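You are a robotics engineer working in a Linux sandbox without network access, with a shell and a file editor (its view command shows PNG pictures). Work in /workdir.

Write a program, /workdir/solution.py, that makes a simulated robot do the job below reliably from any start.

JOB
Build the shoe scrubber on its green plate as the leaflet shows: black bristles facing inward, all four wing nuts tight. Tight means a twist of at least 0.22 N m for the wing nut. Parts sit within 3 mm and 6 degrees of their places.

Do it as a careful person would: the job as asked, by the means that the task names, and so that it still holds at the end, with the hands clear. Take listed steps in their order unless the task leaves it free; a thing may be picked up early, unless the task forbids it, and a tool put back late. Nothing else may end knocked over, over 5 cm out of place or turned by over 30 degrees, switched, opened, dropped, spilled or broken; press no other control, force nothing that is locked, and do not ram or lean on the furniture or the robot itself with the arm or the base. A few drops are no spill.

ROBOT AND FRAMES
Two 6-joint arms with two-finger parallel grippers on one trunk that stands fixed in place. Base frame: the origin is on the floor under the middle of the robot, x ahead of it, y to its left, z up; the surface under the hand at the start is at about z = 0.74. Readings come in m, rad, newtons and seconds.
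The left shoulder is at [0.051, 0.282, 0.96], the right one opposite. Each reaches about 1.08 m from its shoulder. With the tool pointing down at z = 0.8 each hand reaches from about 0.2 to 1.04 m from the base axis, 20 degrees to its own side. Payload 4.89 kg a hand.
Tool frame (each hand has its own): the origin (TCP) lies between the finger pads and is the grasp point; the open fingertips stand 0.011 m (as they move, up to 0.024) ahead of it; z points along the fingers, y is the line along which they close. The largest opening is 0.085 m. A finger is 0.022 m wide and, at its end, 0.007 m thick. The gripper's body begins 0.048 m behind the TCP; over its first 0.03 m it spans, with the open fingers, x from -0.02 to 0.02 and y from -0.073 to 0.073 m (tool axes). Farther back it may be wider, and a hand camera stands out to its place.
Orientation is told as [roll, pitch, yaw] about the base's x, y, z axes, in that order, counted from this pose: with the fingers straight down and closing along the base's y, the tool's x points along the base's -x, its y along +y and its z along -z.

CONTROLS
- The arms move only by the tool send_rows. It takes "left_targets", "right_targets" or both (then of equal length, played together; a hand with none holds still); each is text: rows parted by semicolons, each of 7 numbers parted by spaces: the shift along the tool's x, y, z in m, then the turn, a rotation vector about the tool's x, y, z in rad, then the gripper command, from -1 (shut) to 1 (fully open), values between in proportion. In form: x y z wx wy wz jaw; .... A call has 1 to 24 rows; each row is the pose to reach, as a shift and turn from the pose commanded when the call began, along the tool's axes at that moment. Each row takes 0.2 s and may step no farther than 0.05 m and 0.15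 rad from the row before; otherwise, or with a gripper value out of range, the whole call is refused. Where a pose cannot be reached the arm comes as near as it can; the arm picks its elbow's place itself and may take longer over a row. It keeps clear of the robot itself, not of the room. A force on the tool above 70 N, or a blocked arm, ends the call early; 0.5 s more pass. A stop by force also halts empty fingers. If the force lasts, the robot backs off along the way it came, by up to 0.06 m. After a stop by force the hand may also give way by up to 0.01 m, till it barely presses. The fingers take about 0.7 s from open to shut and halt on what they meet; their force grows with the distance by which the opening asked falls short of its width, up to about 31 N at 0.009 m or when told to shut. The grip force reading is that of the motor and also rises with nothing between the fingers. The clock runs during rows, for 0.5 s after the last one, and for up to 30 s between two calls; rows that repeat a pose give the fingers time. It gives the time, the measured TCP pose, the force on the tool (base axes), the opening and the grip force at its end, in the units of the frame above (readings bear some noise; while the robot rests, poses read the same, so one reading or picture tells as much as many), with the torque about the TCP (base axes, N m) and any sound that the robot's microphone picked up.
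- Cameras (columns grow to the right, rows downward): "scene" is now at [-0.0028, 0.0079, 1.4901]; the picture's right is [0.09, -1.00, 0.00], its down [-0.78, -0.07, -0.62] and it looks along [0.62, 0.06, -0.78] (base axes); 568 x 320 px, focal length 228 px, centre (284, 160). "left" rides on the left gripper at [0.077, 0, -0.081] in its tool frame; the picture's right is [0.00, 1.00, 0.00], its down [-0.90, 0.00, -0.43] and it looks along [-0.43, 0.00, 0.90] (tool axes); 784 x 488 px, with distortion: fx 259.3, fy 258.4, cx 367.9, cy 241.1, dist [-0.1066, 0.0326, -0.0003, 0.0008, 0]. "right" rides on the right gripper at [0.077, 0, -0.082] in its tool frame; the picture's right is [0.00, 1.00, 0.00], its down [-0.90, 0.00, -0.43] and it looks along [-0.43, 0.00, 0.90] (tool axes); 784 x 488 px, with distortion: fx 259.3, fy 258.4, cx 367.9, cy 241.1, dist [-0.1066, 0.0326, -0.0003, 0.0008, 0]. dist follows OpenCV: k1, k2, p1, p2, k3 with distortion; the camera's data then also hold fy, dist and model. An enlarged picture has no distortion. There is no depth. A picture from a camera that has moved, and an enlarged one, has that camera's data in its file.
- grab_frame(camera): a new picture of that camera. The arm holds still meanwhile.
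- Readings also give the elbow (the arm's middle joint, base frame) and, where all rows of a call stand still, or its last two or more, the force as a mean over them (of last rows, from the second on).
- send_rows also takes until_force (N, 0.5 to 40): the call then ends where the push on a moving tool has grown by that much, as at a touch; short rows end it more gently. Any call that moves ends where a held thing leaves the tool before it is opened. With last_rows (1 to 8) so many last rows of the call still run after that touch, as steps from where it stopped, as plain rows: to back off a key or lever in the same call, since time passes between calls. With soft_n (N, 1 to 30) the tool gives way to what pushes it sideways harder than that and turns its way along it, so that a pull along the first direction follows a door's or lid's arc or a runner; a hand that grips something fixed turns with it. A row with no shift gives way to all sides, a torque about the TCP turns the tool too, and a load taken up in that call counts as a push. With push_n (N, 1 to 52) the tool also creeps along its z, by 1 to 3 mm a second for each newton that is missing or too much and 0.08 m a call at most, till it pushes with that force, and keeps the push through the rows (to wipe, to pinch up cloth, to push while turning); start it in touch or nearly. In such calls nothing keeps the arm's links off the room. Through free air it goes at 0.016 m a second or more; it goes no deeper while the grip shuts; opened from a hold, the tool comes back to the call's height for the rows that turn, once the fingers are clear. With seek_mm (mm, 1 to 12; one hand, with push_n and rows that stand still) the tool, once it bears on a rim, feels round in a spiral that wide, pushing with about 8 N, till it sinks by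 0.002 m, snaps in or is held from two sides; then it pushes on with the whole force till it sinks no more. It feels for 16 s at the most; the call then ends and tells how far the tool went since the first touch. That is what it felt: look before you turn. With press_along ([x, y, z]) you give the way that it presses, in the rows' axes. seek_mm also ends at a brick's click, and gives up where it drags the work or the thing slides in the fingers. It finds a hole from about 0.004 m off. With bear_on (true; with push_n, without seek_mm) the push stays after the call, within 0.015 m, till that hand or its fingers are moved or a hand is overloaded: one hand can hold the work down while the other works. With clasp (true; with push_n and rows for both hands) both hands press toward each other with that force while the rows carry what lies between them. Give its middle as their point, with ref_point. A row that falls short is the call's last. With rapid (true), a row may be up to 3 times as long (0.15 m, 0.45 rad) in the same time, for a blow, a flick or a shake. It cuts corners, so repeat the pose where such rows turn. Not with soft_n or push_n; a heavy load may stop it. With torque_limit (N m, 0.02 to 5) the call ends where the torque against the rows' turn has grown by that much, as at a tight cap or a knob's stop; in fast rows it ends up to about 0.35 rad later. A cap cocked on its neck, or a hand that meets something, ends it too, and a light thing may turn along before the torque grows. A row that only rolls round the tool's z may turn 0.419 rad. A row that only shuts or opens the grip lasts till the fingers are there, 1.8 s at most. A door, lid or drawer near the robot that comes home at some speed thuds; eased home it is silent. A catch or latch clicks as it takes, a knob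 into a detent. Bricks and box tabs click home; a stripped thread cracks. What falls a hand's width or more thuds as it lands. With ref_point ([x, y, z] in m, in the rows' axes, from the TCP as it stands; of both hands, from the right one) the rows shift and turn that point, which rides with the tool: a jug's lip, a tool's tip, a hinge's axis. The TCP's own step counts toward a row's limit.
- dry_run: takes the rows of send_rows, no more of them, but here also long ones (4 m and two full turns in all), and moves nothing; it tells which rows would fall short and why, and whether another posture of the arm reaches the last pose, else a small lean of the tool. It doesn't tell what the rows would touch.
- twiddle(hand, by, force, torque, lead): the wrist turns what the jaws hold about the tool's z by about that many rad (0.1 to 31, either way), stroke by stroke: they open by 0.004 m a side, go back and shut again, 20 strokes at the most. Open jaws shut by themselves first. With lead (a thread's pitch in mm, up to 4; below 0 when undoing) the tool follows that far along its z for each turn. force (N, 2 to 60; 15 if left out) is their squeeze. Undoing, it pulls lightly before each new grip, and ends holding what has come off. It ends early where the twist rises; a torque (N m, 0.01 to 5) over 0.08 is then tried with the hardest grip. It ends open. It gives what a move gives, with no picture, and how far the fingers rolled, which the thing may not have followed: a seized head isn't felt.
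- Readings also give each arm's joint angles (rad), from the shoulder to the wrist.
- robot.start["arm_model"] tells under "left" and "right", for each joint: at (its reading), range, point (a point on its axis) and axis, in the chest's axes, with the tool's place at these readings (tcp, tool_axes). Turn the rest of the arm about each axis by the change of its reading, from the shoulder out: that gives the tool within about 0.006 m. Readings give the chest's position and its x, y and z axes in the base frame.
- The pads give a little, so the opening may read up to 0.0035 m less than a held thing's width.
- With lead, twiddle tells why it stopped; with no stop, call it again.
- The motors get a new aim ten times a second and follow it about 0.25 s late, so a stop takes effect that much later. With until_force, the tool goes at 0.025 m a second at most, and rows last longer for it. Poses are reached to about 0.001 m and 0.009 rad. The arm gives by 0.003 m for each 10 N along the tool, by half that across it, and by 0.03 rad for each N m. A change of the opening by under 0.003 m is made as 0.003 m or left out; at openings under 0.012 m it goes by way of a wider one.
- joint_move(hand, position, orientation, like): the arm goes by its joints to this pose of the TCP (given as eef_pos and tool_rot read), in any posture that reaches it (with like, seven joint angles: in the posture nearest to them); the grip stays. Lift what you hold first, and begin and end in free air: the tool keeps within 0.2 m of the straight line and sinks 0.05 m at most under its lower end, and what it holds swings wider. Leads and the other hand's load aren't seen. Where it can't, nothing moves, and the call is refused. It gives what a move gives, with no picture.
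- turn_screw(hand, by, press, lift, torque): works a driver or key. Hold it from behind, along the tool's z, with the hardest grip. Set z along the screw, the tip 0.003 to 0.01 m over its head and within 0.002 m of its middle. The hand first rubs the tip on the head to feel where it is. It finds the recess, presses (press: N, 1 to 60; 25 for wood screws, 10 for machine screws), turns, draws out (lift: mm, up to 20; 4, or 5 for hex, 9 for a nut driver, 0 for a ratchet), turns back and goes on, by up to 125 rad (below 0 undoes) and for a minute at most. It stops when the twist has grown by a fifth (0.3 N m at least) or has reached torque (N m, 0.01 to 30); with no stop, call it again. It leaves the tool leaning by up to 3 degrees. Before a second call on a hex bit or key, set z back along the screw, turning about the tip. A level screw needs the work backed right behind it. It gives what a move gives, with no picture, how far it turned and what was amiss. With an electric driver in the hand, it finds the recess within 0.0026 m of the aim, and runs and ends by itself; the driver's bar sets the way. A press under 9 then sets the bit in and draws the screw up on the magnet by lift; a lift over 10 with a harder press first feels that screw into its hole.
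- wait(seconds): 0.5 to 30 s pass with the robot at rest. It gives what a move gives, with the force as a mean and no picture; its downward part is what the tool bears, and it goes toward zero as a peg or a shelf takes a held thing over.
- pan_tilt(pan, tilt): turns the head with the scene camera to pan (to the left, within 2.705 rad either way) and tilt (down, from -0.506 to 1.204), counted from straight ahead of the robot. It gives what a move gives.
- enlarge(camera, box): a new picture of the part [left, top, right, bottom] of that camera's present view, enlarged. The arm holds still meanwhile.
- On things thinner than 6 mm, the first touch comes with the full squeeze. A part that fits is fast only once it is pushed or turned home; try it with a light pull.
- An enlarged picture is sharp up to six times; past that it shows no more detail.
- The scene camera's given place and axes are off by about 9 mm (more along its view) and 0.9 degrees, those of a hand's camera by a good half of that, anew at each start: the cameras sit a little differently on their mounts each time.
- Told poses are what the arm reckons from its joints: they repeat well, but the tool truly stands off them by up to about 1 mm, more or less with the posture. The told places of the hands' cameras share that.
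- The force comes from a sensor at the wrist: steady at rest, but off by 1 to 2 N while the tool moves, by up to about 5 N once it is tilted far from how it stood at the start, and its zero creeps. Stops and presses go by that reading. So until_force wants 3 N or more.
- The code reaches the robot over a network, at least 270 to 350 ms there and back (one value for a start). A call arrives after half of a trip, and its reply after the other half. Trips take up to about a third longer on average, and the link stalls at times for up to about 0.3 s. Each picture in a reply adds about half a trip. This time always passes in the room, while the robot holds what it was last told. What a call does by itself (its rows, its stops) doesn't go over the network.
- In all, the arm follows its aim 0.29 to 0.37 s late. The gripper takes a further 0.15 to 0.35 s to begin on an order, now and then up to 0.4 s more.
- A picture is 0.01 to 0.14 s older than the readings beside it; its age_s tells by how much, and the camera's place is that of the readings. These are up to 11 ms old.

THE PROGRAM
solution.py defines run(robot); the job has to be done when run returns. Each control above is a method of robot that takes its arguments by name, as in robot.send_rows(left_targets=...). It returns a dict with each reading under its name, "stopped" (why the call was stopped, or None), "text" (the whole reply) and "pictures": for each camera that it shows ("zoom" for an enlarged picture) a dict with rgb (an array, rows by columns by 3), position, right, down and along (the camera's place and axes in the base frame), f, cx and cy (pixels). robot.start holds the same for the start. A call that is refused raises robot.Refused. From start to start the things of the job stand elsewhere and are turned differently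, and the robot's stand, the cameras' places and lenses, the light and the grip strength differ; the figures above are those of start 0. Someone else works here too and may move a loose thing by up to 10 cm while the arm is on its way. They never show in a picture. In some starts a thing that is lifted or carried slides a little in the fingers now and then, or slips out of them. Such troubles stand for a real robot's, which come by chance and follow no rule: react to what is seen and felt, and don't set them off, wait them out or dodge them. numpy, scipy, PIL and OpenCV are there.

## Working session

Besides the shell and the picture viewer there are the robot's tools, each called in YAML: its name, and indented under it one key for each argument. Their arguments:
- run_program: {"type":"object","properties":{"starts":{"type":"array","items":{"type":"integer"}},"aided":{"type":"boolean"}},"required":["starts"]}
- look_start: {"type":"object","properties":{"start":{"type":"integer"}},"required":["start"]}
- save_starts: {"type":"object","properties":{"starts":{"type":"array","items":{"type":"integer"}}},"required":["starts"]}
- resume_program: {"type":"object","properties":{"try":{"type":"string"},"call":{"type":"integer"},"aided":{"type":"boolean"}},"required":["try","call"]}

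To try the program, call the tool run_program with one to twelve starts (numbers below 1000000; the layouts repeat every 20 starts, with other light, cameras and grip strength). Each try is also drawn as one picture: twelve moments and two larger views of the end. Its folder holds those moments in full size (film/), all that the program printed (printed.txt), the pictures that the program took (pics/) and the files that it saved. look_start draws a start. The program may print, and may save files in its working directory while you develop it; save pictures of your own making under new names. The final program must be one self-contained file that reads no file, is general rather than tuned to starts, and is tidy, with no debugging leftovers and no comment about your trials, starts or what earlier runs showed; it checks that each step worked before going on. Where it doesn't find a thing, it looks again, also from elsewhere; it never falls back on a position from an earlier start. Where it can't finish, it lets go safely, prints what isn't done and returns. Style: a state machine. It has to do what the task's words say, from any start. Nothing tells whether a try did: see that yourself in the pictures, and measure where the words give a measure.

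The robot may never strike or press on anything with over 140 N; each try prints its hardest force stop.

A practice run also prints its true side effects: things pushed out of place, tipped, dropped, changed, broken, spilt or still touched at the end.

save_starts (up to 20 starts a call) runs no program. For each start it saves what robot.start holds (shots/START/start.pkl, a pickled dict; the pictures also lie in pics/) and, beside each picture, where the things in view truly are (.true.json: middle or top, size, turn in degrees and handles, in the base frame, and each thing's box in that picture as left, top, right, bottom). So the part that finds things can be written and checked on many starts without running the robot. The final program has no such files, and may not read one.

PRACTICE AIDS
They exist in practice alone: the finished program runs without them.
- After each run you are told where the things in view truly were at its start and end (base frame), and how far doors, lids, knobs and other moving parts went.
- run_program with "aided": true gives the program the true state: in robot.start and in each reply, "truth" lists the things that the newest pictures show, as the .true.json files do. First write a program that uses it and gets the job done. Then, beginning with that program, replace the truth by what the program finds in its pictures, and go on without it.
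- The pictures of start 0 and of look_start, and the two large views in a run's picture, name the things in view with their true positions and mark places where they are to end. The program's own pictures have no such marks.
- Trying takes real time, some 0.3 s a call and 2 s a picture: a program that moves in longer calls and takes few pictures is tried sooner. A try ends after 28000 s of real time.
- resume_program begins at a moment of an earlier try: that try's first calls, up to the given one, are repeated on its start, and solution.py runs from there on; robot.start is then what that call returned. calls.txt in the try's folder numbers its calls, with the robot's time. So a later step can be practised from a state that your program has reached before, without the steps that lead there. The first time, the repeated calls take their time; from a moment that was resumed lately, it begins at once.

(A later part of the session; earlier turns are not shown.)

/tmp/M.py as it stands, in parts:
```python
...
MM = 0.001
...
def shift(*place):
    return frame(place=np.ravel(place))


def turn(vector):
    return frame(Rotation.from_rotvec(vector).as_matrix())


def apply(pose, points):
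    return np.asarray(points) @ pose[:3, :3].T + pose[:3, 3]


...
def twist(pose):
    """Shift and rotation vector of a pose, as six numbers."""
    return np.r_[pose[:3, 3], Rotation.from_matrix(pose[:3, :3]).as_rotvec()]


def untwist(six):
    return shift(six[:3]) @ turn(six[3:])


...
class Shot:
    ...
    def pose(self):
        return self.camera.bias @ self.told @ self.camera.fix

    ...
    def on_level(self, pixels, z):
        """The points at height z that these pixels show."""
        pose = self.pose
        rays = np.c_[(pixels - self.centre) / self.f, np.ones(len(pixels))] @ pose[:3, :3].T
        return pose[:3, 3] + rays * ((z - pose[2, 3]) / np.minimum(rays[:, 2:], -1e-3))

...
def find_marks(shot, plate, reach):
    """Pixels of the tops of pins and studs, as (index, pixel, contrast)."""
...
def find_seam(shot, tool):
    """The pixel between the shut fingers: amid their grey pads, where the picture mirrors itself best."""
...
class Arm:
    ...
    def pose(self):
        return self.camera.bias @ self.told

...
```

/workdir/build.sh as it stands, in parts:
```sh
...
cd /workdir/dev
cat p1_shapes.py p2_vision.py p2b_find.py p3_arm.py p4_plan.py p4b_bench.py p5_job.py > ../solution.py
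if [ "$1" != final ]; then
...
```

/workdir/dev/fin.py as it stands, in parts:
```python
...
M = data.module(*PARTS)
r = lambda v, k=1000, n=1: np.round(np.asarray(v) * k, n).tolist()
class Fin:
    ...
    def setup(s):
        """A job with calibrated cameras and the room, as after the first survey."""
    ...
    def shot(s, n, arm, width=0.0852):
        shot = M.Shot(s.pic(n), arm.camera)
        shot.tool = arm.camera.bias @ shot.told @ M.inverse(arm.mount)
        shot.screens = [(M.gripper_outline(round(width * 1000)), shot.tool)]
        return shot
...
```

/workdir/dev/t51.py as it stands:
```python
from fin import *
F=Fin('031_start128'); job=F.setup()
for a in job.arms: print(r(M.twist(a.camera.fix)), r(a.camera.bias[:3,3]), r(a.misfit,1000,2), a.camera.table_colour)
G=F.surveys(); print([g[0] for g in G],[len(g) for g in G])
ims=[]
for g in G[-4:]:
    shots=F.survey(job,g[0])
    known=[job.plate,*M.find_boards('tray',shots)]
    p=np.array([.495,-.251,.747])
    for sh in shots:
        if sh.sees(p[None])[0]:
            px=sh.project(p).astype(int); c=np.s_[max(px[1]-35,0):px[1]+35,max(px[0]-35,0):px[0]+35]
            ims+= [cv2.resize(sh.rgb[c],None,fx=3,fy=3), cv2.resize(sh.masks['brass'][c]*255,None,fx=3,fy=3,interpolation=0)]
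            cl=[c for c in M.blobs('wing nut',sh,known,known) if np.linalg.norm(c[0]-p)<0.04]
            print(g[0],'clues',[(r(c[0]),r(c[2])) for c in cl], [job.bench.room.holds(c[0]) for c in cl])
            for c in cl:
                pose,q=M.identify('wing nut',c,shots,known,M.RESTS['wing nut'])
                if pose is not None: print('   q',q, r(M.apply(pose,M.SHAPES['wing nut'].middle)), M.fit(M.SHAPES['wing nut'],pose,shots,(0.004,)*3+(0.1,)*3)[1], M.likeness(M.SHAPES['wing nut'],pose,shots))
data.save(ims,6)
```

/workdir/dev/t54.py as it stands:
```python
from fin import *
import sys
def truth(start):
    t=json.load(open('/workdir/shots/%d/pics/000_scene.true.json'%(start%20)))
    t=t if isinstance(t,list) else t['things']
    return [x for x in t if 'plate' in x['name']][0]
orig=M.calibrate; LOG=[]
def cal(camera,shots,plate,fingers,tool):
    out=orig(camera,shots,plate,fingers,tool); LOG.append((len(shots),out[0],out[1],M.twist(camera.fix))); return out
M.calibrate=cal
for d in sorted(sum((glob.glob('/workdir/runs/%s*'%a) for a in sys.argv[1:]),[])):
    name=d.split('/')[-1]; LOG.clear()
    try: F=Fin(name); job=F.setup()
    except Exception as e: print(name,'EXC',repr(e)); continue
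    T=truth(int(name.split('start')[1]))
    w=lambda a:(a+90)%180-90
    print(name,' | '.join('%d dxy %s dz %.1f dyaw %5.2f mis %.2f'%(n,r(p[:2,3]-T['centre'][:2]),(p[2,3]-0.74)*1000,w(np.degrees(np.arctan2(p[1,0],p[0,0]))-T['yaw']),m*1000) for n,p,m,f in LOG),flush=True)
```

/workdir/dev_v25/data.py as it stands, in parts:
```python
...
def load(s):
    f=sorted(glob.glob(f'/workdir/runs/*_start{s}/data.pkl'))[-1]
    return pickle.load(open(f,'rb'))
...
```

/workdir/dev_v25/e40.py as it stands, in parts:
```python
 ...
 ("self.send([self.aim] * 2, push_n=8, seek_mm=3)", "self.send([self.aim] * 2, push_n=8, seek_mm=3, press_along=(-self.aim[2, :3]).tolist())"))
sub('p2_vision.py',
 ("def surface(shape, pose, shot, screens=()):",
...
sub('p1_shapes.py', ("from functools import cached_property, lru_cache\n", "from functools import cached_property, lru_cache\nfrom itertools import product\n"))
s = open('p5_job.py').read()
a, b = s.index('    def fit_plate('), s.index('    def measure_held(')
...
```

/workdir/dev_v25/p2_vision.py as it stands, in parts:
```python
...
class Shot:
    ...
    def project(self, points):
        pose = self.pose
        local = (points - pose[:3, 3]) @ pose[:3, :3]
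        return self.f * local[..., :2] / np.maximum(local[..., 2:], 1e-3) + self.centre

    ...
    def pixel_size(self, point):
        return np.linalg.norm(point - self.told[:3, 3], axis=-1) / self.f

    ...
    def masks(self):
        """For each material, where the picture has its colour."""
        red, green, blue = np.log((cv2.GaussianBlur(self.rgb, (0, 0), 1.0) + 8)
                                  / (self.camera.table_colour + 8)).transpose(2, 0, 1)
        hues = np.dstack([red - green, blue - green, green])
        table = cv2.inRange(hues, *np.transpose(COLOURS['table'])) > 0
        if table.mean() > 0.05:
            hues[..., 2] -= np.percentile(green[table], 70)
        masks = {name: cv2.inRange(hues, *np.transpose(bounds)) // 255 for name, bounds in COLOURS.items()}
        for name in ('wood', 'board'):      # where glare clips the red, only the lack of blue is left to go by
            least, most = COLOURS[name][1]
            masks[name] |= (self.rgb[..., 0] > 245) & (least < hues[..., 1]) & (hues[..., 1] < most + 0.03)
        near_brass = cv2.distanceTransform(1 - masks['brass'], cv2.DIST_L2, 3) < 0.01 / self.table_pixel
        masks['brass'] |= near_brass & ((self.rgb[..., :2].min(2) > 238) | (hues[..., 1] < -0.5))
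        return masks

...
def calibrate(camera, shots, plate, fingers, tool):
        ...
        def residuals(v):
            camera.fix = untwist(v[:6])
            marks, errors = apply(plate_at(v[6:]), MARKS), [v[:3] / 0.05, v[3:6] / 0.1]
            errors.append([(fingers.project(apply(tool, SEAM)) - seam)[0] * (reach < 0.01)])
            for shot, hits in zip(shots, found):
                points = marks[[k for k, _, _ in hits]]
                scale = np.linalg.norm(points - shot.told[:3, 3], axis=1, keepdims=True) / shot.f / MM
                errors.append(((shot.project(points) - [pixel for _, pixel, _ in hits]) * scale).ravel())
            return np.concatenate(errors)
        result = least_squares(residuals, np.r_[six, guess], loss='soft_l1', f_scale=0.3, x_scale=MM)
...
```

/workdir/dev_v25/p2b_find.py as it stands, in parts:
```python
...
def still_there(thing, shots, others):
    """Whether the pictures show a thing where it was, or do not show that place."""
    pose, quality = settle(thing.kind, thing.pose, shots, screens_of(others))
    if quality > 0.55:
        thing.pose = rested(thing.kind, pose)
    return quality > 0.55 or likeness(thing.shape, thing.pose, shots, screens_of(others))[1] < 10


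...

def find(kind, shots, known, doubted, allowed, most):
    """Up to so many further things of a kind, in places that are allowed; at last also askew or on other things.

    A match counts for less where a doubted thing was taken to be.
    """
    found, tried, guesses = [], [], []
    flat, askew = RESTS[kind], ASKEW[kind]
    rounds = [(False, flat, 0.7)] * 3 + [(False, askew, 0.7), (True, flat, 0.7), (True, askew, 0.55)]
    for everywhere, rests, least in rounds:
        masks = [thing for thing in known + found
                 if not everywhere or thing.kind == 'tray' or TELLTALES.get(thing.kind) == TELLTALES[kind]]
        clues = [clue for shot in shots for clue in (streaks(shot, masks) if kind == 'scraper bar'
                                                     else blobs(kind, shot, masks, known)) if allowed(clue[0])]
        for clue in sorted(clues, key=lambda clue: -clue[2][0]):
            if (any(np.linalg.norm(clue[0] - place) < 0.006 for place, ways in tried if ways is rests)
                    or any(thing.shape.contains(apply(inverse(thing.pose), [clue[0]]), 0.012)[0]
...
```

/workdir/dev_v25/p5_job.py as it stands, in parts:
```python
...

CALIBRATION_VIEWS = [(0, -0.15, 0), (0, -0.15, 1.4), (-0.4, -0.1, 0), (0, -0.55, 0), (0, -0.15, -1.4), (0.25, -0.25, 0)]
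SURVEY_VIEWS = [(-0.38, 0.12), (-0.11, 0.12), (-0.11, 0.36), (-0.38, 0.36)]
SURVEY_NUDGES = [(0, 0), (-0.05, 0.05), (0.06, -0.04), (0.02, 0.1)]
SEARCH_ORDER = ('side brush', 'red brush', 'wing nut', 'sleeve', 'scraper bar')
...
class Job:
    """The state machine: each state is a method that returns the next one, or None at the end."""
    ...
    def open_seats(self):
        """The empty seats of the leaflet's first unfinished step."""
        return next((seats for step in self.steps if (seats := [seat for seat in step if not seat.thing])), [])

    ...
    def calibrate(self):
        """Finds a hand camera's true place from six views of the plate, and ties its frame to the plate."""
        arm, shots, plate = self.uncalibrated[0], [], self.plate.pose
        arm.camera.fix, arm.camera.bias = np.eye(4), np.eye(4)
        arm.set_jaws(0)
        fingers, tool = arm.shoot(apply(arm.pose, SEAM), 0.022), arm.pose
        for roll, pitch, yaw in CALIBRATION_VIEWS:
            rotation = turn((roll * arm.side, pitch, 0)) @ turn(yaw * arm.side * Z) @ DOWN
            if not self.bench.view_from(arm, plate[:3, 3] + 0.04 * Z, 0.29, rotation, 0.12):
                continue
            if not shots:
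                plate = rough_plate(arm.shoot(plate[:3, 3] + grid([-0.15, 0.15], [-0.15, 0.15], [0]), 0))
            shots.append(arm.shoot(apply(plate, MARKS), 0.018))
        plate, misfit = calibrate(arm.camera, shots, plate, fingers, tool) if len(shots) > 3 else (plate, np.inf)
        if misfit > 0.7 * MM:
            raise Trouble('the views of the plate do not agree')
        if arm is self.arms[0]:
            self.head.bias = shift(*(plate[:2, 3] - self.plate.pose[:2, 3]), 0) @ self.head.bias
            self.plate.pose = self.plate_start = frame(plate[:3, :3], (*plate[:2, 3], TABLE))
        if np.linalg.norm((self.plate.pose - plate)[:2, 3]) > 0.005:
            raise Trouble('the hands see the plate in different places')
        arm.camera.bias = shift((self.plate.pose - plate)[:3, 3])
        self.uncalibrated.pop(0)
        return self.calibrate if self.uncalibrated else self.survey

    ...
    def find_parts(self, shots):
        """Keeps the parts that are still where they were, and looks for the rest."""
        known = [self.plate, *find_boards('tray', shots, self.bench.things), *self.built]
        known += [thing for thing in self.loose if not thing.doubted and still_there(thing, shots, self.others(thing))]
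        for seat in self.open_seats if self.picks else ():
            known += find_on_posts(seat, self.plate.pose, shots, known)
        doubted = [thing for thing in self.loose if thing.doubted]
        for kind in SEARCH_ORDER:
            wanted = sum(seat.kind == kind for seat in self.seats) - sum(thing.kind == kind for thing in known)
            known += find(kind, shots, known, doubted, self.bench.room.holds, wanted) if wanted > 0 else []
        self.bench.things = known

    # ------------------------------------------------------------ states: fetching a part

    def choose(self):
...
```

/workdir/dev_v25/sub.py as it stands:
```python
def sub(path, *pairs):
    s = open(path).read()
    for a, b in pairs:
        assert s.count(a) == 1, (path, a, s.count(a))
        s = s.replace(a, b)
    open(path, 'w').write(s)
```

```bash
cd /workdir/dev; cat > t55.py <<'E'
from fin import *
import sys
np.set_printoptions(precision=2,suppress=True,linewidth=220)
orig=M.calibrate
def cal(camera,shots,plate,fingers,tool):
    out=orig(camera,shots,plate,fingers,tool); plate=out[0]
    print(camera.name,'fix',r(M.twist(camera.fix)),'yaw %.2f'%np.degrees(np.arctan2(plate[1,0],plate[0,0])),'mis %.2f'%(out[1]*1000))
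    marks=M.apply(plate,M.MARKS)
    for sh in shots:
        hits=M.find_marks(sh,plate,0.001)
        e=np.array([sh.on_level(p[None],marks[k][2])[0][:2]-marks[k][:2] for k,p,c in hits])*1000
        P=np.array([marks[k][:2]-plate[:2,3] for k,p,c in hits])*1000
        A=np.vstack([np.c_[np.ones(len(P)),np.zeros(len(P)),-P[:,1]],np.c_[np.zeros(len(P)),np.ones(len(P)),P[:,0]]])
        s,*_=np.linalg.lstsq(A,np.r_[e[:,0],e[:,1]],rcond=None)
        print('  ',r(sh.told[:3,3],1000,0),len(hits),'shift',s[:2],'rot deg %.2f'%np.degrees(s[2]),'rest %.2f'%np.std(A@s-np.r_[e[:,0],e[:,1]]), 'contrast',np.array([c for _,_,c in hits]).round(0))
    return out
M.calibrate=cal
for name in sys.argv[1:]:
    print(name); F=Fin(name); job=F.setup()
E
python t55.py 031_start128 030_start127 030_start122
```

```text
031_start128
left fix [10.7, 1.1, -1.4, 6.1, -7.6, -4.7] yaw 96.14 mis 0.29
   [581.0, 4.0, 1059.0] 10 shift [-0.09  0.  ] rot deg -0.00 rest 0.10 contrast [ 69. 113.  64. 139.  65.  89.  21.  91.  14.  28.]
   [618.0, -37.0, 1065.0] 10 shift [-0.01 -0.19] rot deg -0.00 rest 0.09 contrast [ 65.  99.  76. 123.  53.  89.  19.  86.  13.  33.]
   [604.0, 108.0, 1041.0] 10 shift [-0.16  0.2 ] rot deg 0.03 rest 0.12 contrast [ 58. 124.  70. 118.  69. 147.  62.  36.   5.  91.]
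   [486.0, -4.0, 1008.0] 10 shift [0.19 0.24] rot deg 0.05 rest 0.41 contrast [52. 76. 57. 88. 51. 75. -5. 71.  4.  3.]
   [618.0, 31.0, 1065.0] 10 shift [-0.19 -0.04] rot deg -0.03 rest 0.11 contrast [ 80. 134.  76. 120.  76. 123.  34.  37.  12.  47.]
   [563.0, -72.0, 1042.0] 10 shift [ 0.31 -0.03] rot deg 0.03 rest 0.10 contrast [52. 80. 49. 85. 53. 83. 19. 61. 36. 10.]
right fix [-2.1, -0.8, 1.7, -11.9, -10.1, 17.9] yaw 95.04 mis 0.37
   [581.0, 4.0, 1058.0] 10 shift [0.14 0.07] rot deg 0.02 rest 0.13 contrast [29. 56. 31. 70. 28. 54.  9. 93.  4. 18.]
   [611.0, 42.0, 1062.0] 10 shift [-0.09 -0.02] rot deg 0.02 rest 0.18 contrast [36. 62. 33. 66. 36. 58. 22. 31.  2. 48.]
   [597.0, -103.0, 1040.0] 10 shift [-0.   0.1] rot deg -0.04 rest 0.23 contrast [29. 48. 30. 53. 23. 46.  5. 27. 23.  7.]
   [480.0, 8.0, 1008.0] 10 shift [-0.3   0.03] rot deg 0.21 rest 0.50 contrast [31. 48. 28. 50. 31. 46. 12. 43. -4.  3.]
   [612.0, -26.0, 1063.0] 9 shift [ 0.01 -0.17] rot deg -0.04 rest 0.33 contrast [28. 45. 35. 57. 23. 46.  7.  1. 12.]
   [556.0, 77.0, 1042.0] 10 shift [ 0.14 -0.05] rot deg -0.11 rest 0.20 contrast [26. 70. 29. 76. 31. 61. 17. 32.  2. 32.]
030_start127
left fix [-1.6, -1.9, 1.6, 3.7, -3.9, 1.2] yaw 92.92 mis 0.28
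   [717.0, 40.0, 1059.0] 10 shift [-0.02 -0.08] rot deg -0.03 rest 0.23 contrast [44. 69. 47. 87. 46. 63.  3. 80. 18. 30.]
   [759.0, 29.0, 1064.0] 10 shift [ 0.07 -0.13] rot deg -0.09 rest 0.29 contrast [45. 80. 47. 93. 42. 62. 18. 76.  2. 36.]
   [745.0, 175.0, 1041.0] 10 shift [0.01 0.02] rot deg 0.09 rest 0.13 contrast [ 47. 123.  43. 109.  49. 113.  22.  54.  11.  61.]
   [627.0, 63.0, 1008.0] 10 shift [-0.02  0.  ] rot deg -0.12 rest 0.36 contrast [43. 63. 40. 63. 42. 60. 52. 52. -4. 15.]
   [759.0, 96.0, 1065.0] 10 shift [-0.11 -0.06] rot deg -0.00 rest 0.14 contrast [ 60. 103.  51. 111.  67.  88.  32.  65.   8.  27.]
   [703.0, -7.0, 1042.0] 10 shift [-0.07 -0.02] rot deg -0.05 rest 0.46 contrast [49. 66. 51. 67. 45. 67. -4. 48. 27. -1.]
right fix [2.4, 1.6, -12.7, -3.1, 5.4, 0.9] yaw 92.52 mis 0.29
   [679.0, 57.0, 1044.0] 10 shift [ 0.08 -0.  ] rot deg 0.08 rest 0.41 contrast [50. 61. 48. 84. 46. 60. -7. 73.  1. 21.]
   [763.0, 88.0, 1063.0] 10 shift [0.17 0.02] rot deg -0.03 rest 0.20 contrast [ 49.  78.  46. 105.  43.  80.  21.  96.   1.  36.]
   [749.0, -58.0, 1039.0] 10 shift [-0.11  0.04] rot deg -0.05 rest 0.13 contrast [36. 77. 46. 91. 36. 64. 24. 30. 16.  0.]
   [632.0, 53.0, 1007.0] 10 shift [-0.35 -0.04] rot deg 0.08 rest 0.36 contrast [42. 56. 36. 59. 43. 52. 45. 61. -9. 15.]
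   [763.0, -22.0, 1054.0] 10 shift [-0.04  0.16] rot deg 0.08 rest 0.18 contrast [34. 75. 48. 77. 41. 61.  8. 55.  6.  7.]
   [708.0, 42.0, 1050.0] 10 shift [0.02 0.01] rot deg 0.07 rest 0.34 contrast [42. 71. 45. 91. 39. 70. -5. 70. 10. 30.]
030_start122
left fix [1.8, -5.2, 2.7, -0.3, -3.3, -5.3] yaw 3.49 mis 0.21
   [589.0, 68.0, 1060.0] 10 shift [ 0.03 -0.17] rot deg 0.02 rest 0.11 contrast [52. 42. 76. 50. 44. 39. 73. 16. 10. 15.]
   [646.0, 34.0, 1064.0] 10 shift [-0.08 -0.08] rot deg -0.05 rest 0.24 contrast [74. 48. 91. 51. 51. 38. 93. 18. 14.  6.]
   [633.0, 179.0, 1042.0] 10 shift [ 0.04 -0.02] rot deg 0.01 rest 0.10 contrast [61. 53. 98. 71. 48. 45. 93. 68. 36.  8.]
   [515.0, 68.0, 1008.0] 10 shift [0.13 0.07] rot deg -0.01 rest 0.47 contrast [42. 38. 53. 37. 39. 33. 23.  7. -4. -4.]
   [646.0, 101.0, 1065.0] 10 shift [0.08 0.02] rot deg -0.00 rest 0.10 contrast [ 69.  50. 102.  48.  46.  42.  92.  31.  13.   5.]
   [591.0, -2.0, 1042.0] 10 shift [-0.06 -0.01] rot deg 0.02 rest 0.10 contrast [46. 36. 62. 53. 40. 34. 38. 34. 16. 12.]
right fix [1.8, -0.1, -8.8, -6.1, 6.0, 16.6] yaw 3.03 mis 0.21
   [612.0, 67.0, 1058.0] 10 shift [ 0.   -0.05] rot deg 0.03 rest 0.12 contrast [52. 40. 73. 46. 35. 29. 84. 20.  5.  7.]
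   [651.0, 94.0, 1063.0] 10 shift [ 0.12 -0.06] rot deg -0.02 rest 0.18 contrast [61. 49. 86. 51. 45. 37. 84. 33.  8.  3.]
   [638.0, -51.0, 1040.0] 10 shift [-0.11  0.08] rot deg 0.03 rest 0.22 contrast [41. 37. 53. 40. 33. 25. 32. 15.  4. 24.]
   [521.0, 60.0, 1007.0] 10 shift [ 0.06 -0.02] rot deg 0.02 rest 0.48 contrast [39. 34. 50. 35. 33. 27. 17. 10. -5. -6.]
   [652.0, 27.0, 1064.0] 10 shift [ 0.05 -0.05] rot deg -0.01 rest 0.26 contrast [53. 31. 69. 39. 41. 26. 66. 17.  4.  1.]
   [596.0, 130.0, 1040.0] 10 shift [0.09 0.06] rot deg -0.04 rest 0.21 contrast [ 47.  37.  68.  44.  32.  32. 107.  26.  20.   3.]
```

```bash
cd /workdir/dev; cat > t56.py <<'E'
"""Stores each final-build run's calibration inputs, for quick trials."""
from fin import *
import sys
orig=M.calibrate; LOG=[]
def cal(camera,shots,plate,fingers,tool):
    start=plate; out=orig(camera,shots,plate,fingers,tool); plate=out[0]
    hits=[M.find_marks(sh,plate,0.002) for sh in shots]
    LOG.append(dict(name=camera.name,plate=plate,fix=camera.fix,hits=hits,tool=tool,seam=M.find_seam(fingers,tool),
        views=[(sh.told,sh.f,sh.centre) for sh in shots+[fingers]],misfit=out[1]))
    return out
M.calibrate=cal
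ALL={}
for d in sorted(sum((glob.glob('/workdir/runs/%s*'%a) for a in sys.argv[1:]),[])):
    name=d.split('/')[-1]; LOG.clear()
    try: F=Fin(name); job=F.setup()
    except Exception as e: print(name,'EXC',repr(e)); continue
    ALL[name]=list(LOG)
pickle.dump(ALL,open('/tmp/cal.pkl','wb'))
E
time python t56.py 028 030 031
cat > t57.py <<'E'
from fin import *
from scipy.optimize import least_squares
ALL=pickle.load(open('/tmp/cal.pkl','rb'))
def proj(view,fix,P):
    told,f,c=view; pose=told@fix; l=(P-pose[:3,3])@pose[:3,:3]; return f*l[...,:2]/l[...,2:]+c
def solve(L,weight,prior=(0.05,0.1),per_view=None):
    def res(v):
        fix=M.untwist(v[:6]); plate=M.shift(v[6:9])@L['plate']@M.turn(v[9]*M.Z); marks=M.apply(plate,M.MARKS)
        e=[v[:3]/prior[0],v[3:6]/prior[1],[(proj(L['views'][-1],fix,M.apply(L['tool'],M.SEAM))-L['seam'])[0]]]
        for j,(view,hits) in enumerate(zip(L['views'],L['hits'])):
            P=marks[[k for k,_,_ in hits]]; s=np.linalg.norm(P-view[0][:3,3],axis=1,keepdims=True)/view[1]/0.001
            if per_view: P=P+v[10+3*j:13+3*j]; e.append(v[10+3*j:13+3*j]/per_view[0]*0.2)
            if per_view and per_view[1]:
                w=v[28+3*j:31+3*j]; e.append(w/per_view[1]*0.2); o=view[0][:3,3]; P=P+np.cross(w,P-o)
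            c=np.array([h[2] for h in hits])
            e.append(((proj(view,fix,P)-[p for _,p,_ in hits])*s*weight(c,np.array([h[0] for h in hits]))[:,None]).ravel())
        return np.concatenate(e)
    x=np.r_[M.twist(L['fix']),np.zeros(4+(36 if per_view else 0))]
    v=least_squares(res,x,loss='soft_l1',f_scale=0.3,x_scale=0.001).x
    return np.degrees(np.arctan2(L['plate'][1,0],L['plate'][0,0])+v[9]), M.shift(v[6:9])@L['plate'], v[:6]
def report(title,*a,**k):
    d=[];z=[];xy=[]
    for name,(l,rr) in ALL.items():
        if max(l['misfit'],rr['misfit'])>0.0007: continue
        A,B=solve(l,*a,**k),solve(rr,*a,**k); d.append((B[0]-A[0]+90)%180-90); z+=[A[1][2,3]-0.74,B[1][2,3]-0.74]; xy.append((A[1]-B[1])[:2,3])
    d=np.array(d); print(title,'mean %.2f sd %.2f rms %.2f max %.2f'%(d.mean(),d.std(),np.sqrt(np.mean(d**2)),np.abs(d).max()),'z sd %.2f'%(np.std(z)*1000),'xy',r(np.std(xy,0),1000,2),np.round(d,1).tolist(),flush=True)
report('all',lambda c,k:np.ones(len(c)))
report('pins',lambda c,k:1.0*(k<6))
report('contrast',lambda c,k:np.clip(c/np.median(c[k<6])*2-0.3,0,1))
report('contrast, views shift',lambda c,k:np.clip(c/np.median(c[k<6])*2-0.3,0,1),per_view=(0.0004,0))
report('contrast, views shift+turn',lambda c,k:np.clip(c/np.median(c[k<6])*2-0.3,0,1),per_view=(0.0004,0.001))
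E
time python t57.py
```

```text
all mean -0.09 sd 0.24 rms 0.26 max 0.71 z sd 0.60 xy [1.91, 1.29] [0.1, -0.2, 0.2, 0.2, 0.2, 0.0, -0.0, -0.2, 0.1, -0.1, -0.5, -0.3, -0.1, -0.1, -0.2, -0.3, -0.3, -0.1, -0.7, 0.0, -0.2, -0.2, 0.3, -0.2, 0.4]
pins mean -0.06 sd 0.46 rms 0.46 max 0.88 z sd 0.62 xy [1.9, 1.31] [0.4, -0.3, 0.4, 0.3, 0.5, 0.1, 0.0, 0.0, 0.9, -0.2, -0.5, -0.5, -0.7, -0.5, -0.2, -0.2, -0.8, 0.8, -0.5, 0.3, -0.2, -0.5, -0.0, -0.5, 0.5]
contrast mean -0.15 sd 0.23 rms 0.27 max 0.48 z sd 0.59 xy [1.9, 1.3] [0.1, -0.3, 0.0, 0.1, 0.2, -0.1, -0.1, -0.2, 0.1, -0.3, -0.4, -0.4, -0.3, -0.2, -0.3, -0.3, -0.4, 0.2, -0.5, -0.3, -0.2, -0.3, 0.0, -0.3, 0.4]
contrast, views shift mean -0.17 sd 0.26 rms 0.30 max 0.62 z sd 0.58 xy [1.93, 1.33] [-0.3, -0.4, -0.3, -0.2, 0.6, -0.1, -0.0, -0.4, -0.2, -0.4, -0.2, -0.2, 0.1, -0.2, -0.4, -0.4, -0.2, -0.5, 0.3, -0.2, -0.3, -0.2, -0.0, -0.4, 0.3]
contrast, views shift+turn mean -0.14 sd 0.28 rms 0.31 max 0.65 z sd 0.58 xy [1.9, 1.34] [-0.2, -0.4, -0.3, -0.2, 0.6, 0.0, -0.1, -0.5, -0.2, -0.4, -0.1, -0.1, 0.1, -0.1, -0.4, -0.4, -0.2, -0.5, 0.5, -0.1, -0.3, -0.2, -0.0, -0.4, 0.4]
real	1m1.544s
user	1m15.190s
sys	0m0.991s

real	0m10.662s
user	0m19.643s
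sys	0m0.040s
```

```bash
cd /workdir/dev; python - <<'E'
from sub import sub
sub('p2_vision.py',
("""        near_brass = cv2.distanceTransform(1 - masks['brass'], cv2.DIST_L2, 3) < 0.01 / self.table_pixel
""","""        pale_yellow = (hues[..., 0] > 0) & (hues[..., 1] < -0.2 - 2 * hues[..., 0]) & (hues[..., 2] > 0.1)
        masks['brass'] |= pale_yellow       # where it mirrors the lamp
        near_brass = cv2.distanceTransform(1 - masks['brass'], cv2.DIST_L2, 3) < 0.01 / self.table_pixel
"""),
("""                points = marks[[k for k, _, _ in hits]]
                scale = np.linalg.norm(points - shot.told[:3, 3], axis=1, keepdims=True) / shot.f / MM
                errors.append(((shot.project(points) - [pixel for _, pixel, _ in hits]) * scale).ravel())
""","""                indices, pixels, contrasts = map(np.array, zip(*hits))
                trust = np.clip(2 * contrasts / max(np.percentile(contrasts, 70), 1) - 0.3, 0, 1)
                scale = trust * shot.pixel_size(marks[indices]) / MM
                errors.append(((shot.project(marks[indices]) - pixels) * scale[:, None]).ravel())
"""))
sub('p2b_find.py',
("def find(kind, shots, known, doubted, allowed, most):","def find(kind, shots, known, doubted, allowed, most, poorest=0.55):"),
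("(True, askew, 0.55)]","(True, askew, poorest)]"),
("            if quality > 0.55:\n                guess","            if quality > poorest:\n                guess"))
sub('p5_job.py',
("""wanted) if wanted > 0 else []
""","""wanted) if wanted > 0 else []
        for seat in self.open_seats[:1]:      # if the next part is missing, even a poor match is worth a closer look
            if all(thing.kind != seat.kind or thing in self.built for thing in known):
                known += find(seat.kind, shots, known, doubted, self.bench.room.holds, 1, 0.3)
"""),
("SURVEY_NUDGES = [(0, 0), (-0.05, 0.05), (0.06, -0.04), (0.02, 0.1)]","SURVEY_NUDGES = [(0, 0), (-0.09, 0.05), (0.06, -0.04), (-0.04, 0.1)]"))
E
python t51.py | tail -20; python t54.py 028 030 031
```

```text
[10.7, 1.1, -1.4, 6.1, -7.8, -4.1] [0.0, 0.0, -0.7] 0.2 [168.50098 184.2168  178.20898]
[-2.2, -0.7, 1.4, -11.9, -9.2, 16.8] [-2.2, 1.3, -0.0] 0.25 [134.36328 140.18652 138.29102]
[40, 478, 562, 927, 951, 974, 997, 1020, 1043, 1066, 1089, 1112, 1135, 1158, 1181, 1204, 1227, 1250, 1273, 1296, 1319, 1342, 1365, 1388, 1411, 1434, 1457, 1480, 1503, 1526] [8, 8, 8, 8, 8, 8, 8, 8, 8, 7, 8, 8, 8, 8, 8, 8, 7, 8, 8, 7, 8, 8, 7, 8, 7, 7, 8, 8, 8, 8]
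1457 clues [([491.9, -248.2, 750.7], [36.9, 17.3])] [np.True_]
   q 0.4919261844511574 [495.4, -249.8, 746.5] 0.6683151856947672 (np.float64(0.7376093294460642), 343)
1457 clues [([496.3, -248.8, 750.7], [35.5, 17.1])] [np.True_]
   q 0.4914598208947036 [495.4, -250.0, 746.5] 0.6720734848462336 (np.float64(0.7259475218658892), 343)
1480 clues [([493.9, -250.0, 750.7], [35.4, 17.3])] [np.True_]
   q 0.46572458779770337 [493.5, -250.5, 747.5] 0.6762887139382223 (np.float64(0.6858006042296072), 331)
1480 clues [([499.6, -254.9, 750.7], [32.6, 16.1])] [np.True_]
   q 0.46297531664916003 [493.4, -250.5, 747.5] 0.682173720192152 (np.float64(0.6827794561933535), 331)
1503 clues [([490.9, -253.4, 750.7], [31.2, 15.1])] [np.True_]
   q 0.5520370003589347 [496.1, -251.0, 746.8] 0.7282564104498803 (np.float64(0.7558139534883721), 258)
1503 clues [([495.2, -251.3, 750.7], [36.9, 17.6])] [np.True_]
   q 0.4725432879146807 [495.4, -250.8, 748.0] 0.6496778479968599 (np.float64(0.7131782945736435), 258)
1526 clues [([493.3, -250.8, 750.7], [33.2, 15.4])] [np.True_]
   q 0.4707451808242147 [493.3, -252.5, 746.1] 0.684289208720349 (np.float64(0.6887417218543046), 302)
1526 clues [([496.4, -255.2, 750.7], [35.8, 15.9])] [np.True_]
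   q 0.4636580104839204 [493.6, -252.4, 745.5] 0.7041023467944234 (np.float64(0.648854961832061), 262)
028_start111 6 dxy [-0.5, 0.1] dz 0.8 dyaw  0.04 mis 0.13 | 6 dxy [0.8, 1.4] dz 0.2 dyaw  0.13 mis 0.20
028_start112 6 dxy [0.2, -0.5] dz 0.2 dyaw  0.28 mis 0.13 | 6 dxy [-0.2, 1.3] dz 0.0 dyaw  0.03 mis 0.16
028_start113 6 dxy [0.7, -0.5] dz 1.1 dyaw  0.00 mis 0.20 | 6 dxy [-1.0, -0.5] dz 0.1 dyaw  0.06 mis 0.17
028_start114 6 dxy [0.4, 1.2] dz -0.3 dyaw  0.16 mis 0.14 | 6 dxy [-0.3, -0.5] dz -0.0 dyaw  0.24 mis 0.17
028_start115 6 dxy [1.1, 1.3] dz 0.8 dyaw -0.02 mis 0.38 | 6 dxy [-0.5, 1.1] dz -0.2 dyaw -0.20 mis 0.19
028_start116 6 dxy [-0.7, 0.2] dz 0.7 dyaw  0.42 mis 0.13 | 6 dxy [0.2, 1.9] dz -0.9 dyaw  0.25 mis 0.18
028_start117 6 dxy [-0.3, 0.3] dz 1.0 dyaw  0.11 mis 0.14 | 6 dxy [1.0, -0.2] dz 0.0 dyaw -0.14 mis 0.13
028_start118 6 dxy [0.8, 0.7] dz 0.2 dyaw  0.38 mis 0.14 | 6 dxy [-1.3, -0.4] dz -0.3 dyaw  0.28 mis 0.16
028_start119 6 dxy [1.3, -0.2] dz 1.2 dyaw -0.26 mis 0.22 | 6 dxy [-1.5, -1.2] dz -0.2 dyaw -0.16 mis 0.16
030_start120 6 dxy [-0.7, 0.2] dz 1.1 dyaw -0.06 mis 0.13 | 6 dxy [2.3, -0.4] dz -0.0 dyaw -0.31 mis 0.17
030_start121 6 dxy [-1.4, 0.0] dz 0.3 dyaw  0.03 mis 0.13 | 6 dxy [0.4, -1.8] dz -0.1 dyaw -0.49 mis 0.20
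030_start122 6 dxy [0.7, 0.4] dz 1.3 dyaw  0.59 mis 0.15 | 6 dxy [-1.1, -1.4] dz -0.2 dyaw -0.02 mis 0.12
030_start123 6 dxy [-0.7, -0.5] dz 0.7 dyaw -0.09 mis 0.12 | 6 dxy [1.3, 0.6] dz -0.1 dyaw -0.59 mis 0.17
030_start124 6 dxy [-0.2, 1.1] dz 0.4 dyaw  0.05 mis 0.19 | 6 dxy [-0.5, -0.7] dz 0.1 dyaw -0.21 mis 0.19
030_start125 6 dxy [-0.3, -0.2] dz 0.9 dyaw  0.10 mis 0.12 | 6 dxy [2.1, -1.0] dz 0.2 dyaw -0.24 mis 0.13
030_start126 6 dxy [0.1, -0.2] dz 0.9 dyaw -0.34 mis 0.22 | 6 dxy [-1.6, 2.3] dz -0.4 dyaw -0.66 mis 0.19
030_start127 6 dxy [-1.0, -0.2] dz 0.6 dyaw -0.03 mis 0.15 | 6 dxy [-0.0, -1.9] dz -0.6 dyaw -0.49 mis 0.16
030_start139 6 dxy [0.5, 0.0] dz 1.0 dyaw  0.08 mis 0.20 | 6 dxy [-1.7, -1.5] dz -0.2 dyaw  0.24 mis 0.29
031_start128 6 dxy [-0.6, -0.1] dz 0.7 dyaw  0.11 mis 0.20 | 6 dxy [1.6, -1.4] dz 0.0 dyaw -0.89 mis 0.25
031_start129 6 dxy [-0.9, 0.1] dz 0.6 dyaw  0.23 mis 0.27 | 6 dxy [0.5, -0.7] dz -0.2 dyaw -0.14 mis 0.15
031_start130 6 dxy [1.1, -0.1] dz 0.3 dyaw  0.08 mis 0.15 | 6 dxy [-1.0, -0.5] dz -0.0 dyaw -0.24 mis 0.16
031_start131 6 dxy [-2.1, -0.2] dz 0.5 dyaw  0.17 mis 0.16 | 6 dxy [1.1, 1.2] dz -0.5 dyaw -0.36 mis 0.24
031_start132 6 dxy [1.0, -0.7] dz 1.1 dyaw  0.52 mis 0.19 | 6 dxy [-1.5, 0.1] dz -1.2 dyaw  0.16 mis 0.16
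031_start133 6 dxy [1.0, 0.4] dz 0.2 dyaw  0.17 mis 0.17 | 6 dxy [-1.4, -0.4] dz -0.7 dyaw -0.04 mis 0.18
031_start134 6 dxy [1.7, -0.0] dz 1.3 dyaw  0.21 mis 0.22 | 6 dxy [-1.7, 0.4] dz -0.3 dyaw -0.15 mis 0.17
031_start135 6 dxy [-0.2, 1.0] dz 0.0 dyaw  0.26 mis 0.22 | 6 dxy [0.8, -1.5] dz -0.1 dyaw  0.27 mis 0.28
031_start136 6 dxy [-1.8, 0.4] dz 1.4 dyaw  0.34 mis 0.22 | 6 dxy [1.5, -0.2] dz -0.1 dyaw  0.23 mis 0.19
```

```bash
cd /workdir/dev; cat dbg.py; python - <<'E'
from sub import sub
sub('p5_job.py',
("CALIBRATION_VIEWS = [(0, -0.15, 0), (0, -0.15, 1.4), (-0.4, -0.1, 0), (0, -0.55, 0), (0, -0.15, -1.4), (0.25, -0.25, 0)]\n",
"""CALIBRATION_VIEWS = [(0, -0.15, 0, 0), (0, -0.15, 1.4, 0), (-0.4, -0.1, 0, 0), (0, -0.55, 0, 0),      # roll, pitch,
                     (0, -0.15, -1.4, 0), (0.25, -0.25, 0, 0), (0, -0.15, 0, -0.12), (0, -0.15, 0, 0.16)]   # yaw, aside
"""),
("from six views of the plate","from eight views of the plate"),
("for roll, pitch, yaw in CALIBRATION_VIEWS:","for roll, pitch, yaw, aside in CALIBRATION_VIEWS:"),
("plate[:3, 3] + 0.04 * Z, 0.29, rotation, 0.12)","plate[:3, 3] + (0, aside * arm.side, 0.04), 0.29, rotation, 0.12)"),
("if len(shots) > 3 else","if len(shots) > 4 else"))
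E
cat > x_cal.py <<'E'


_calibrate = calibrate
def calibrate(camera, shots, plate, fingers, tool):
    out = _calibrate(camera, shots, plate, fingers, tool)
    p = out[0]
    print('CAL', camera.name, len(shots), np.round(p[:3, 3] * 1000, 1), 'yaw %.2f' % np.degrees(np.arctan2(p[1, 0], p[0, 0])),
          'misfit %.2f' % (out[1] * 1000), np.round(twist(camera.fix) * 1000, 1), [len(find_marks(s, p, 0.001)) for s in shots])
    return out
Job.survey = lambda self: None
E
cd ..; ./build.sh final; cat dev/x_cal.py >> solution.py
```

```text
# ======================================================================= development only
import pickle, time, traceback, os, resource
LOG = open('log.txt', 'w', buffering=1)
def log(*a): print(*a, file=LOG)
def r(v, k=1000, n=1): return np.round(np.asarray(v) * k, n).tolist()
class Spy:
    def __init__(s, robot): s.r, s.n, s.truth, s.start, s.Refused, s.clock, s.pics = robot, 0, [], robot.start, robot.Refused, 0, 0
    def __getattr__(s, name):
        def call(**k):
            s.n += 1
            out = getattr(s.r, name)(**k)
            s.truth = out.get('truth') or s.truth; s.clock = out.get('clock', s.clock)
            if name == 'send_rows':
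                h = 'left' if 'left_targets' in k else 'right'
                opts = {a: b for a, b in k.items() if 'targets' not in a}
                if set(opts) - {'until_force'} or (out['stopped'] and 'as much as was asked' not in out['stopped']):
                    log('    #%d' % s.n, h[0], opts, 'pos', r(out[h + '_eef_pos']), 'F', out[h + '_ft_force'], 'T', out[h + '_torque'], 'w', r(out[h + '_width']), (out['stopped'] or '')[11:70])
                if 'seek_mm' in k: log('      ', out['text'].split('clock')[0][:300], out['text'][-200:].replace('\n', ' | '))
                snd = [l for l in out['text'].split('\n') if 'sound' in l.lower() or 'heard' in l.lower()]
                if snd: log('    #%d' % s.n, snd)
            return out
        return call
NAMES = {'red brush': 'red bottom brush', 'side brush': 'black side brush', 'sleeve': 'spacer sleeve', 'plate': 'green scrubber plate'}
def vs(kind, pose):
    c = apply(pose, SHAPES[kind].middle)
    T = [t for t in SPY.truth if t['name'] == NAMES.get(kind, kind)]
    out = 'at %s tilt %.0f' % (r(c, 1000, 0), np.degrees(np.arccos(np.clip(pose[2, 2], -1, 1))))
    if T:
        t = min(T, key=lambda t: np.linalg.norm(c - t['centre']))
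        out += ' err %s true tilt %d' % (r(c - t['centre']), t['tilt'])
    return out
def wrap(owner, name, after):
    get = (lambda: owner[name]) if isinstance(owner, dict) else (lambda: getattr(owner, name))
    f = get()
    def g(*a, **k):
        out = f(*a, **k); after(out, *a, **k); return out
    g.__name__ = f.__name__
    owner.__setitem__(name, g) if isinstance(owner, dict) else setattr(owner, name, g)
def overlay(tag, shot, items):
    im = cv2.resize(np.uint8(shot.rgb), None, fx=1, fy=1)
    for shape, pose in items:
        p, n, w, _ = outline(shape, pose, shot)
        for q, nn in zip(shot.project(p), n):
            t = np.array([nn[1], -nn[0]]) * 1.5
            cv2.line(im, tuple(np.int32((q - t) * 16)), tuple(np.int32((q + t) * 16)), (0, 255, 0), 1, cv2.LINE_AA, 4)
    cv2.imwrite('o_%04d_%s.jpg' % (SPY.n, tag), im[..., ::-1])
LAST = {}
wrap(Arm, 'shoot', lambda out, arm, *a, **k: LAST.update(shot=out))
wrap(globals(), 'calibrate', lambda out, cam, shots, plate, *a: log('  calibrate', len(shots), 'fix', r(twist(cam.fix)), r(twist(out[0])), 'misfit', r(out[1], 1000, 2)))
wrap(globals(), 'find_seam', lambda out, shot, tool: log('  seam', r((out - shot.project(apply(tool, SEAM)))[0] * shot.pixel_size(apply(tool, SEAM)), 1000, 2)))
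def _ex(out, thing, shots, known):
    log('  examine', thing.kind, 'q %.2f' % out[1], 'moved', r(gap(thing.pose, out[0])[0]), vs(thing.kind, out[0]))
    if shots: overlay('examine', shots[-1], [(thing.shape, out[0])])
wrap(globals(), 'examine', _ex)
def _se(out, kind, pose, shots, screens, doubt=None):
    if doubt is not None and (kind != 'wing nut' or out[1] > 0.6):
        log('  settle', kind, 'q %.2f' % out[1], 'moved', r((out[0] - pose)[:3, 3]), vs(kind, out[0]))
        if shots: overlay('settle', shots[-1], [(SHAPES[kind], out[0])])
wrap(globals(), 'settle', _se)
def _fit(out, shape, pose, shots, doubt, axes=None, screens=(), reaches=None):
    LAST['share'] = out[1]; LAST['best'] = max(LAST.get('best', 0), out[1])
    if shape is SHAPES['plate']:
        log('  plate share %.2f' % out[1], 'moved', r(twist(out[0] @ inverse(pose))[5:]), r((out[0] - pose)[:3, 3]), vs('plate', out[0]))
        if len(shots) == 1: overlay('plate', shots[0], [(shape, out[0])])
wrap(globals(), 'fit', _fit)
wrap(Arm, 'shoot', lambda *a, **k: LAST.update(best=0))
def _mh(out, arm):
    log('  held', out, 'share %.2f' % LAST['best'], 'off', r(twist(arm.in_hand @ arm.grip.pose @ shift(arm.grip.point)) - np.r_[arm.grip.point, 0, 0, 0]), 'w', r(arm.width), vs(arm.held.kind, arm.pose @ arm.in_hand))
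    overlay('held', LAST['shot'], [(arm.held.shape, arm.pose @ arm.in_hand)])
wrap(Arm, 'measure_held', _mh)
def _bp(out, job, thing):
    log('  plan', thing.kind, r(thing.middle, 1000, 0), 'price %.1f' % out[0], *([out[1].name, 'spare' * (out[2] not in GRIPS[thing.kind]), 'tool z', r((out[3] @ out[2].pose)[:3, 2], 1, 2), 'lean', out[4]] if len(out) > 1 else []))
wrap(Job, 'best_pick', _bp)
def _sv(out, job):
    log('  room', {k: r(v) for k, v in vars(job.bench.room).items()})
    for t in job.bench.things: log('   ', t.kind, vs(t.kind, t.pose))
wrap(Job, 'survey', _sv)
_feel = Arm.feel
def feel(arm, *goals, **k):
    a = r(twist(inverse(goals[-1]) @ arm.pose)); out = _feel(arm, *goals, **k); log('  feel from', a, 'to', r(twist(inverse(goals[-1]) @ arm.pose)), out, r(arm.force, 1)); return out
Arm.feel = feel
wrap(Arm, 'set_jaws', lambda out, arm, o: log('  jaws', r(o), r(arm.width)))
SHARED = list(SHAPES.values()) + [g for d in (GRIPS, SPARE_GRIPS) for v in d.values() for g in v]
INDEX = {id(o): k for k, o in enumerate(SHARED)}
class Out(pickle.Pickler):
    def persistent_id(s, o):
        if o is SPY: return 'robot'
        if isinstance(o, type) and globals().get(o.__name__) is o: return o.__name__
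        if isinstance(o, Terrain): return 'none'
        return INDEX.get(id(o))
class In(pickle.Unpickler):
    def persistent_load(s, k): return SPY if k == 'robot' else None if k == 'none' else globals()[k] if isinstance(k, str) else SHARED[k]
def entered(name):
    f = getattr(Job, name)
    def g(job):
        log('%s #%d t=%.0f cpu=%.0f mem=%d' % (name, SPY.n, SPY.clock, time.process_time(), resource.getrusage(0).ru_maxrss // 1024))
        if name in SAVE:
            for a in job.arms: a.reading = {k: v for k, v in a.reading.items() if k not in ('pictures', 'truth')}
            keep, job.overview = job.overview, job.overview if job.surveys == 0 else None
            for a in job.arms + [job]:
                c = a.head if a is job else a.camera
                c.lens = dict(c.lens, rgb=np.broadcast_to(np.uint8(0), c.lens['rgb'].shape[:2] + (0,)))
            Out(open('s_%04d_%s.pkl' % (SPY.n, name), 'wb')).dump(job); job.overview = keep
        if name in STOP:
            STOP[name] -= 1
            if STOP[name] < 0: raise SystemExit
        try: return f(job)
        except (Trouble, SPY.Refused) as t: log('  TROUBLE', t); raise
    g.__name__ = name; setattr(Job, name, g)
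SAVE = ('survey', 'choose', 'tighten', 'hand_over', 'insert', 'recover')
for _n in 'locate calibrate survey choose inspect shove make_room pick carry set_down hand_over insert draw_near tighten verify recover finish'.split(): entered(_n)
def run(robot):
    global SPY
    SPY = Spy(robot)
    try:
        if RESUME:
            job = In(open(RESUME, 'rb')).load(); SPY.n = int(os.path.basename(RESUME).split('_')[1])
            if job.bench: job.bench.mapped = None, None
            first = getattr(job, RESUME.split('_', 3)[-1][:-4])
            def locate(): del job.locate; return first
            job.locate = locate
        else: job = Job(SPY)
        job.run()
    except SystemExit: pass
    except Exception: log(traceback.format_exc()); print(traceback.format_exc()[-600:])
```

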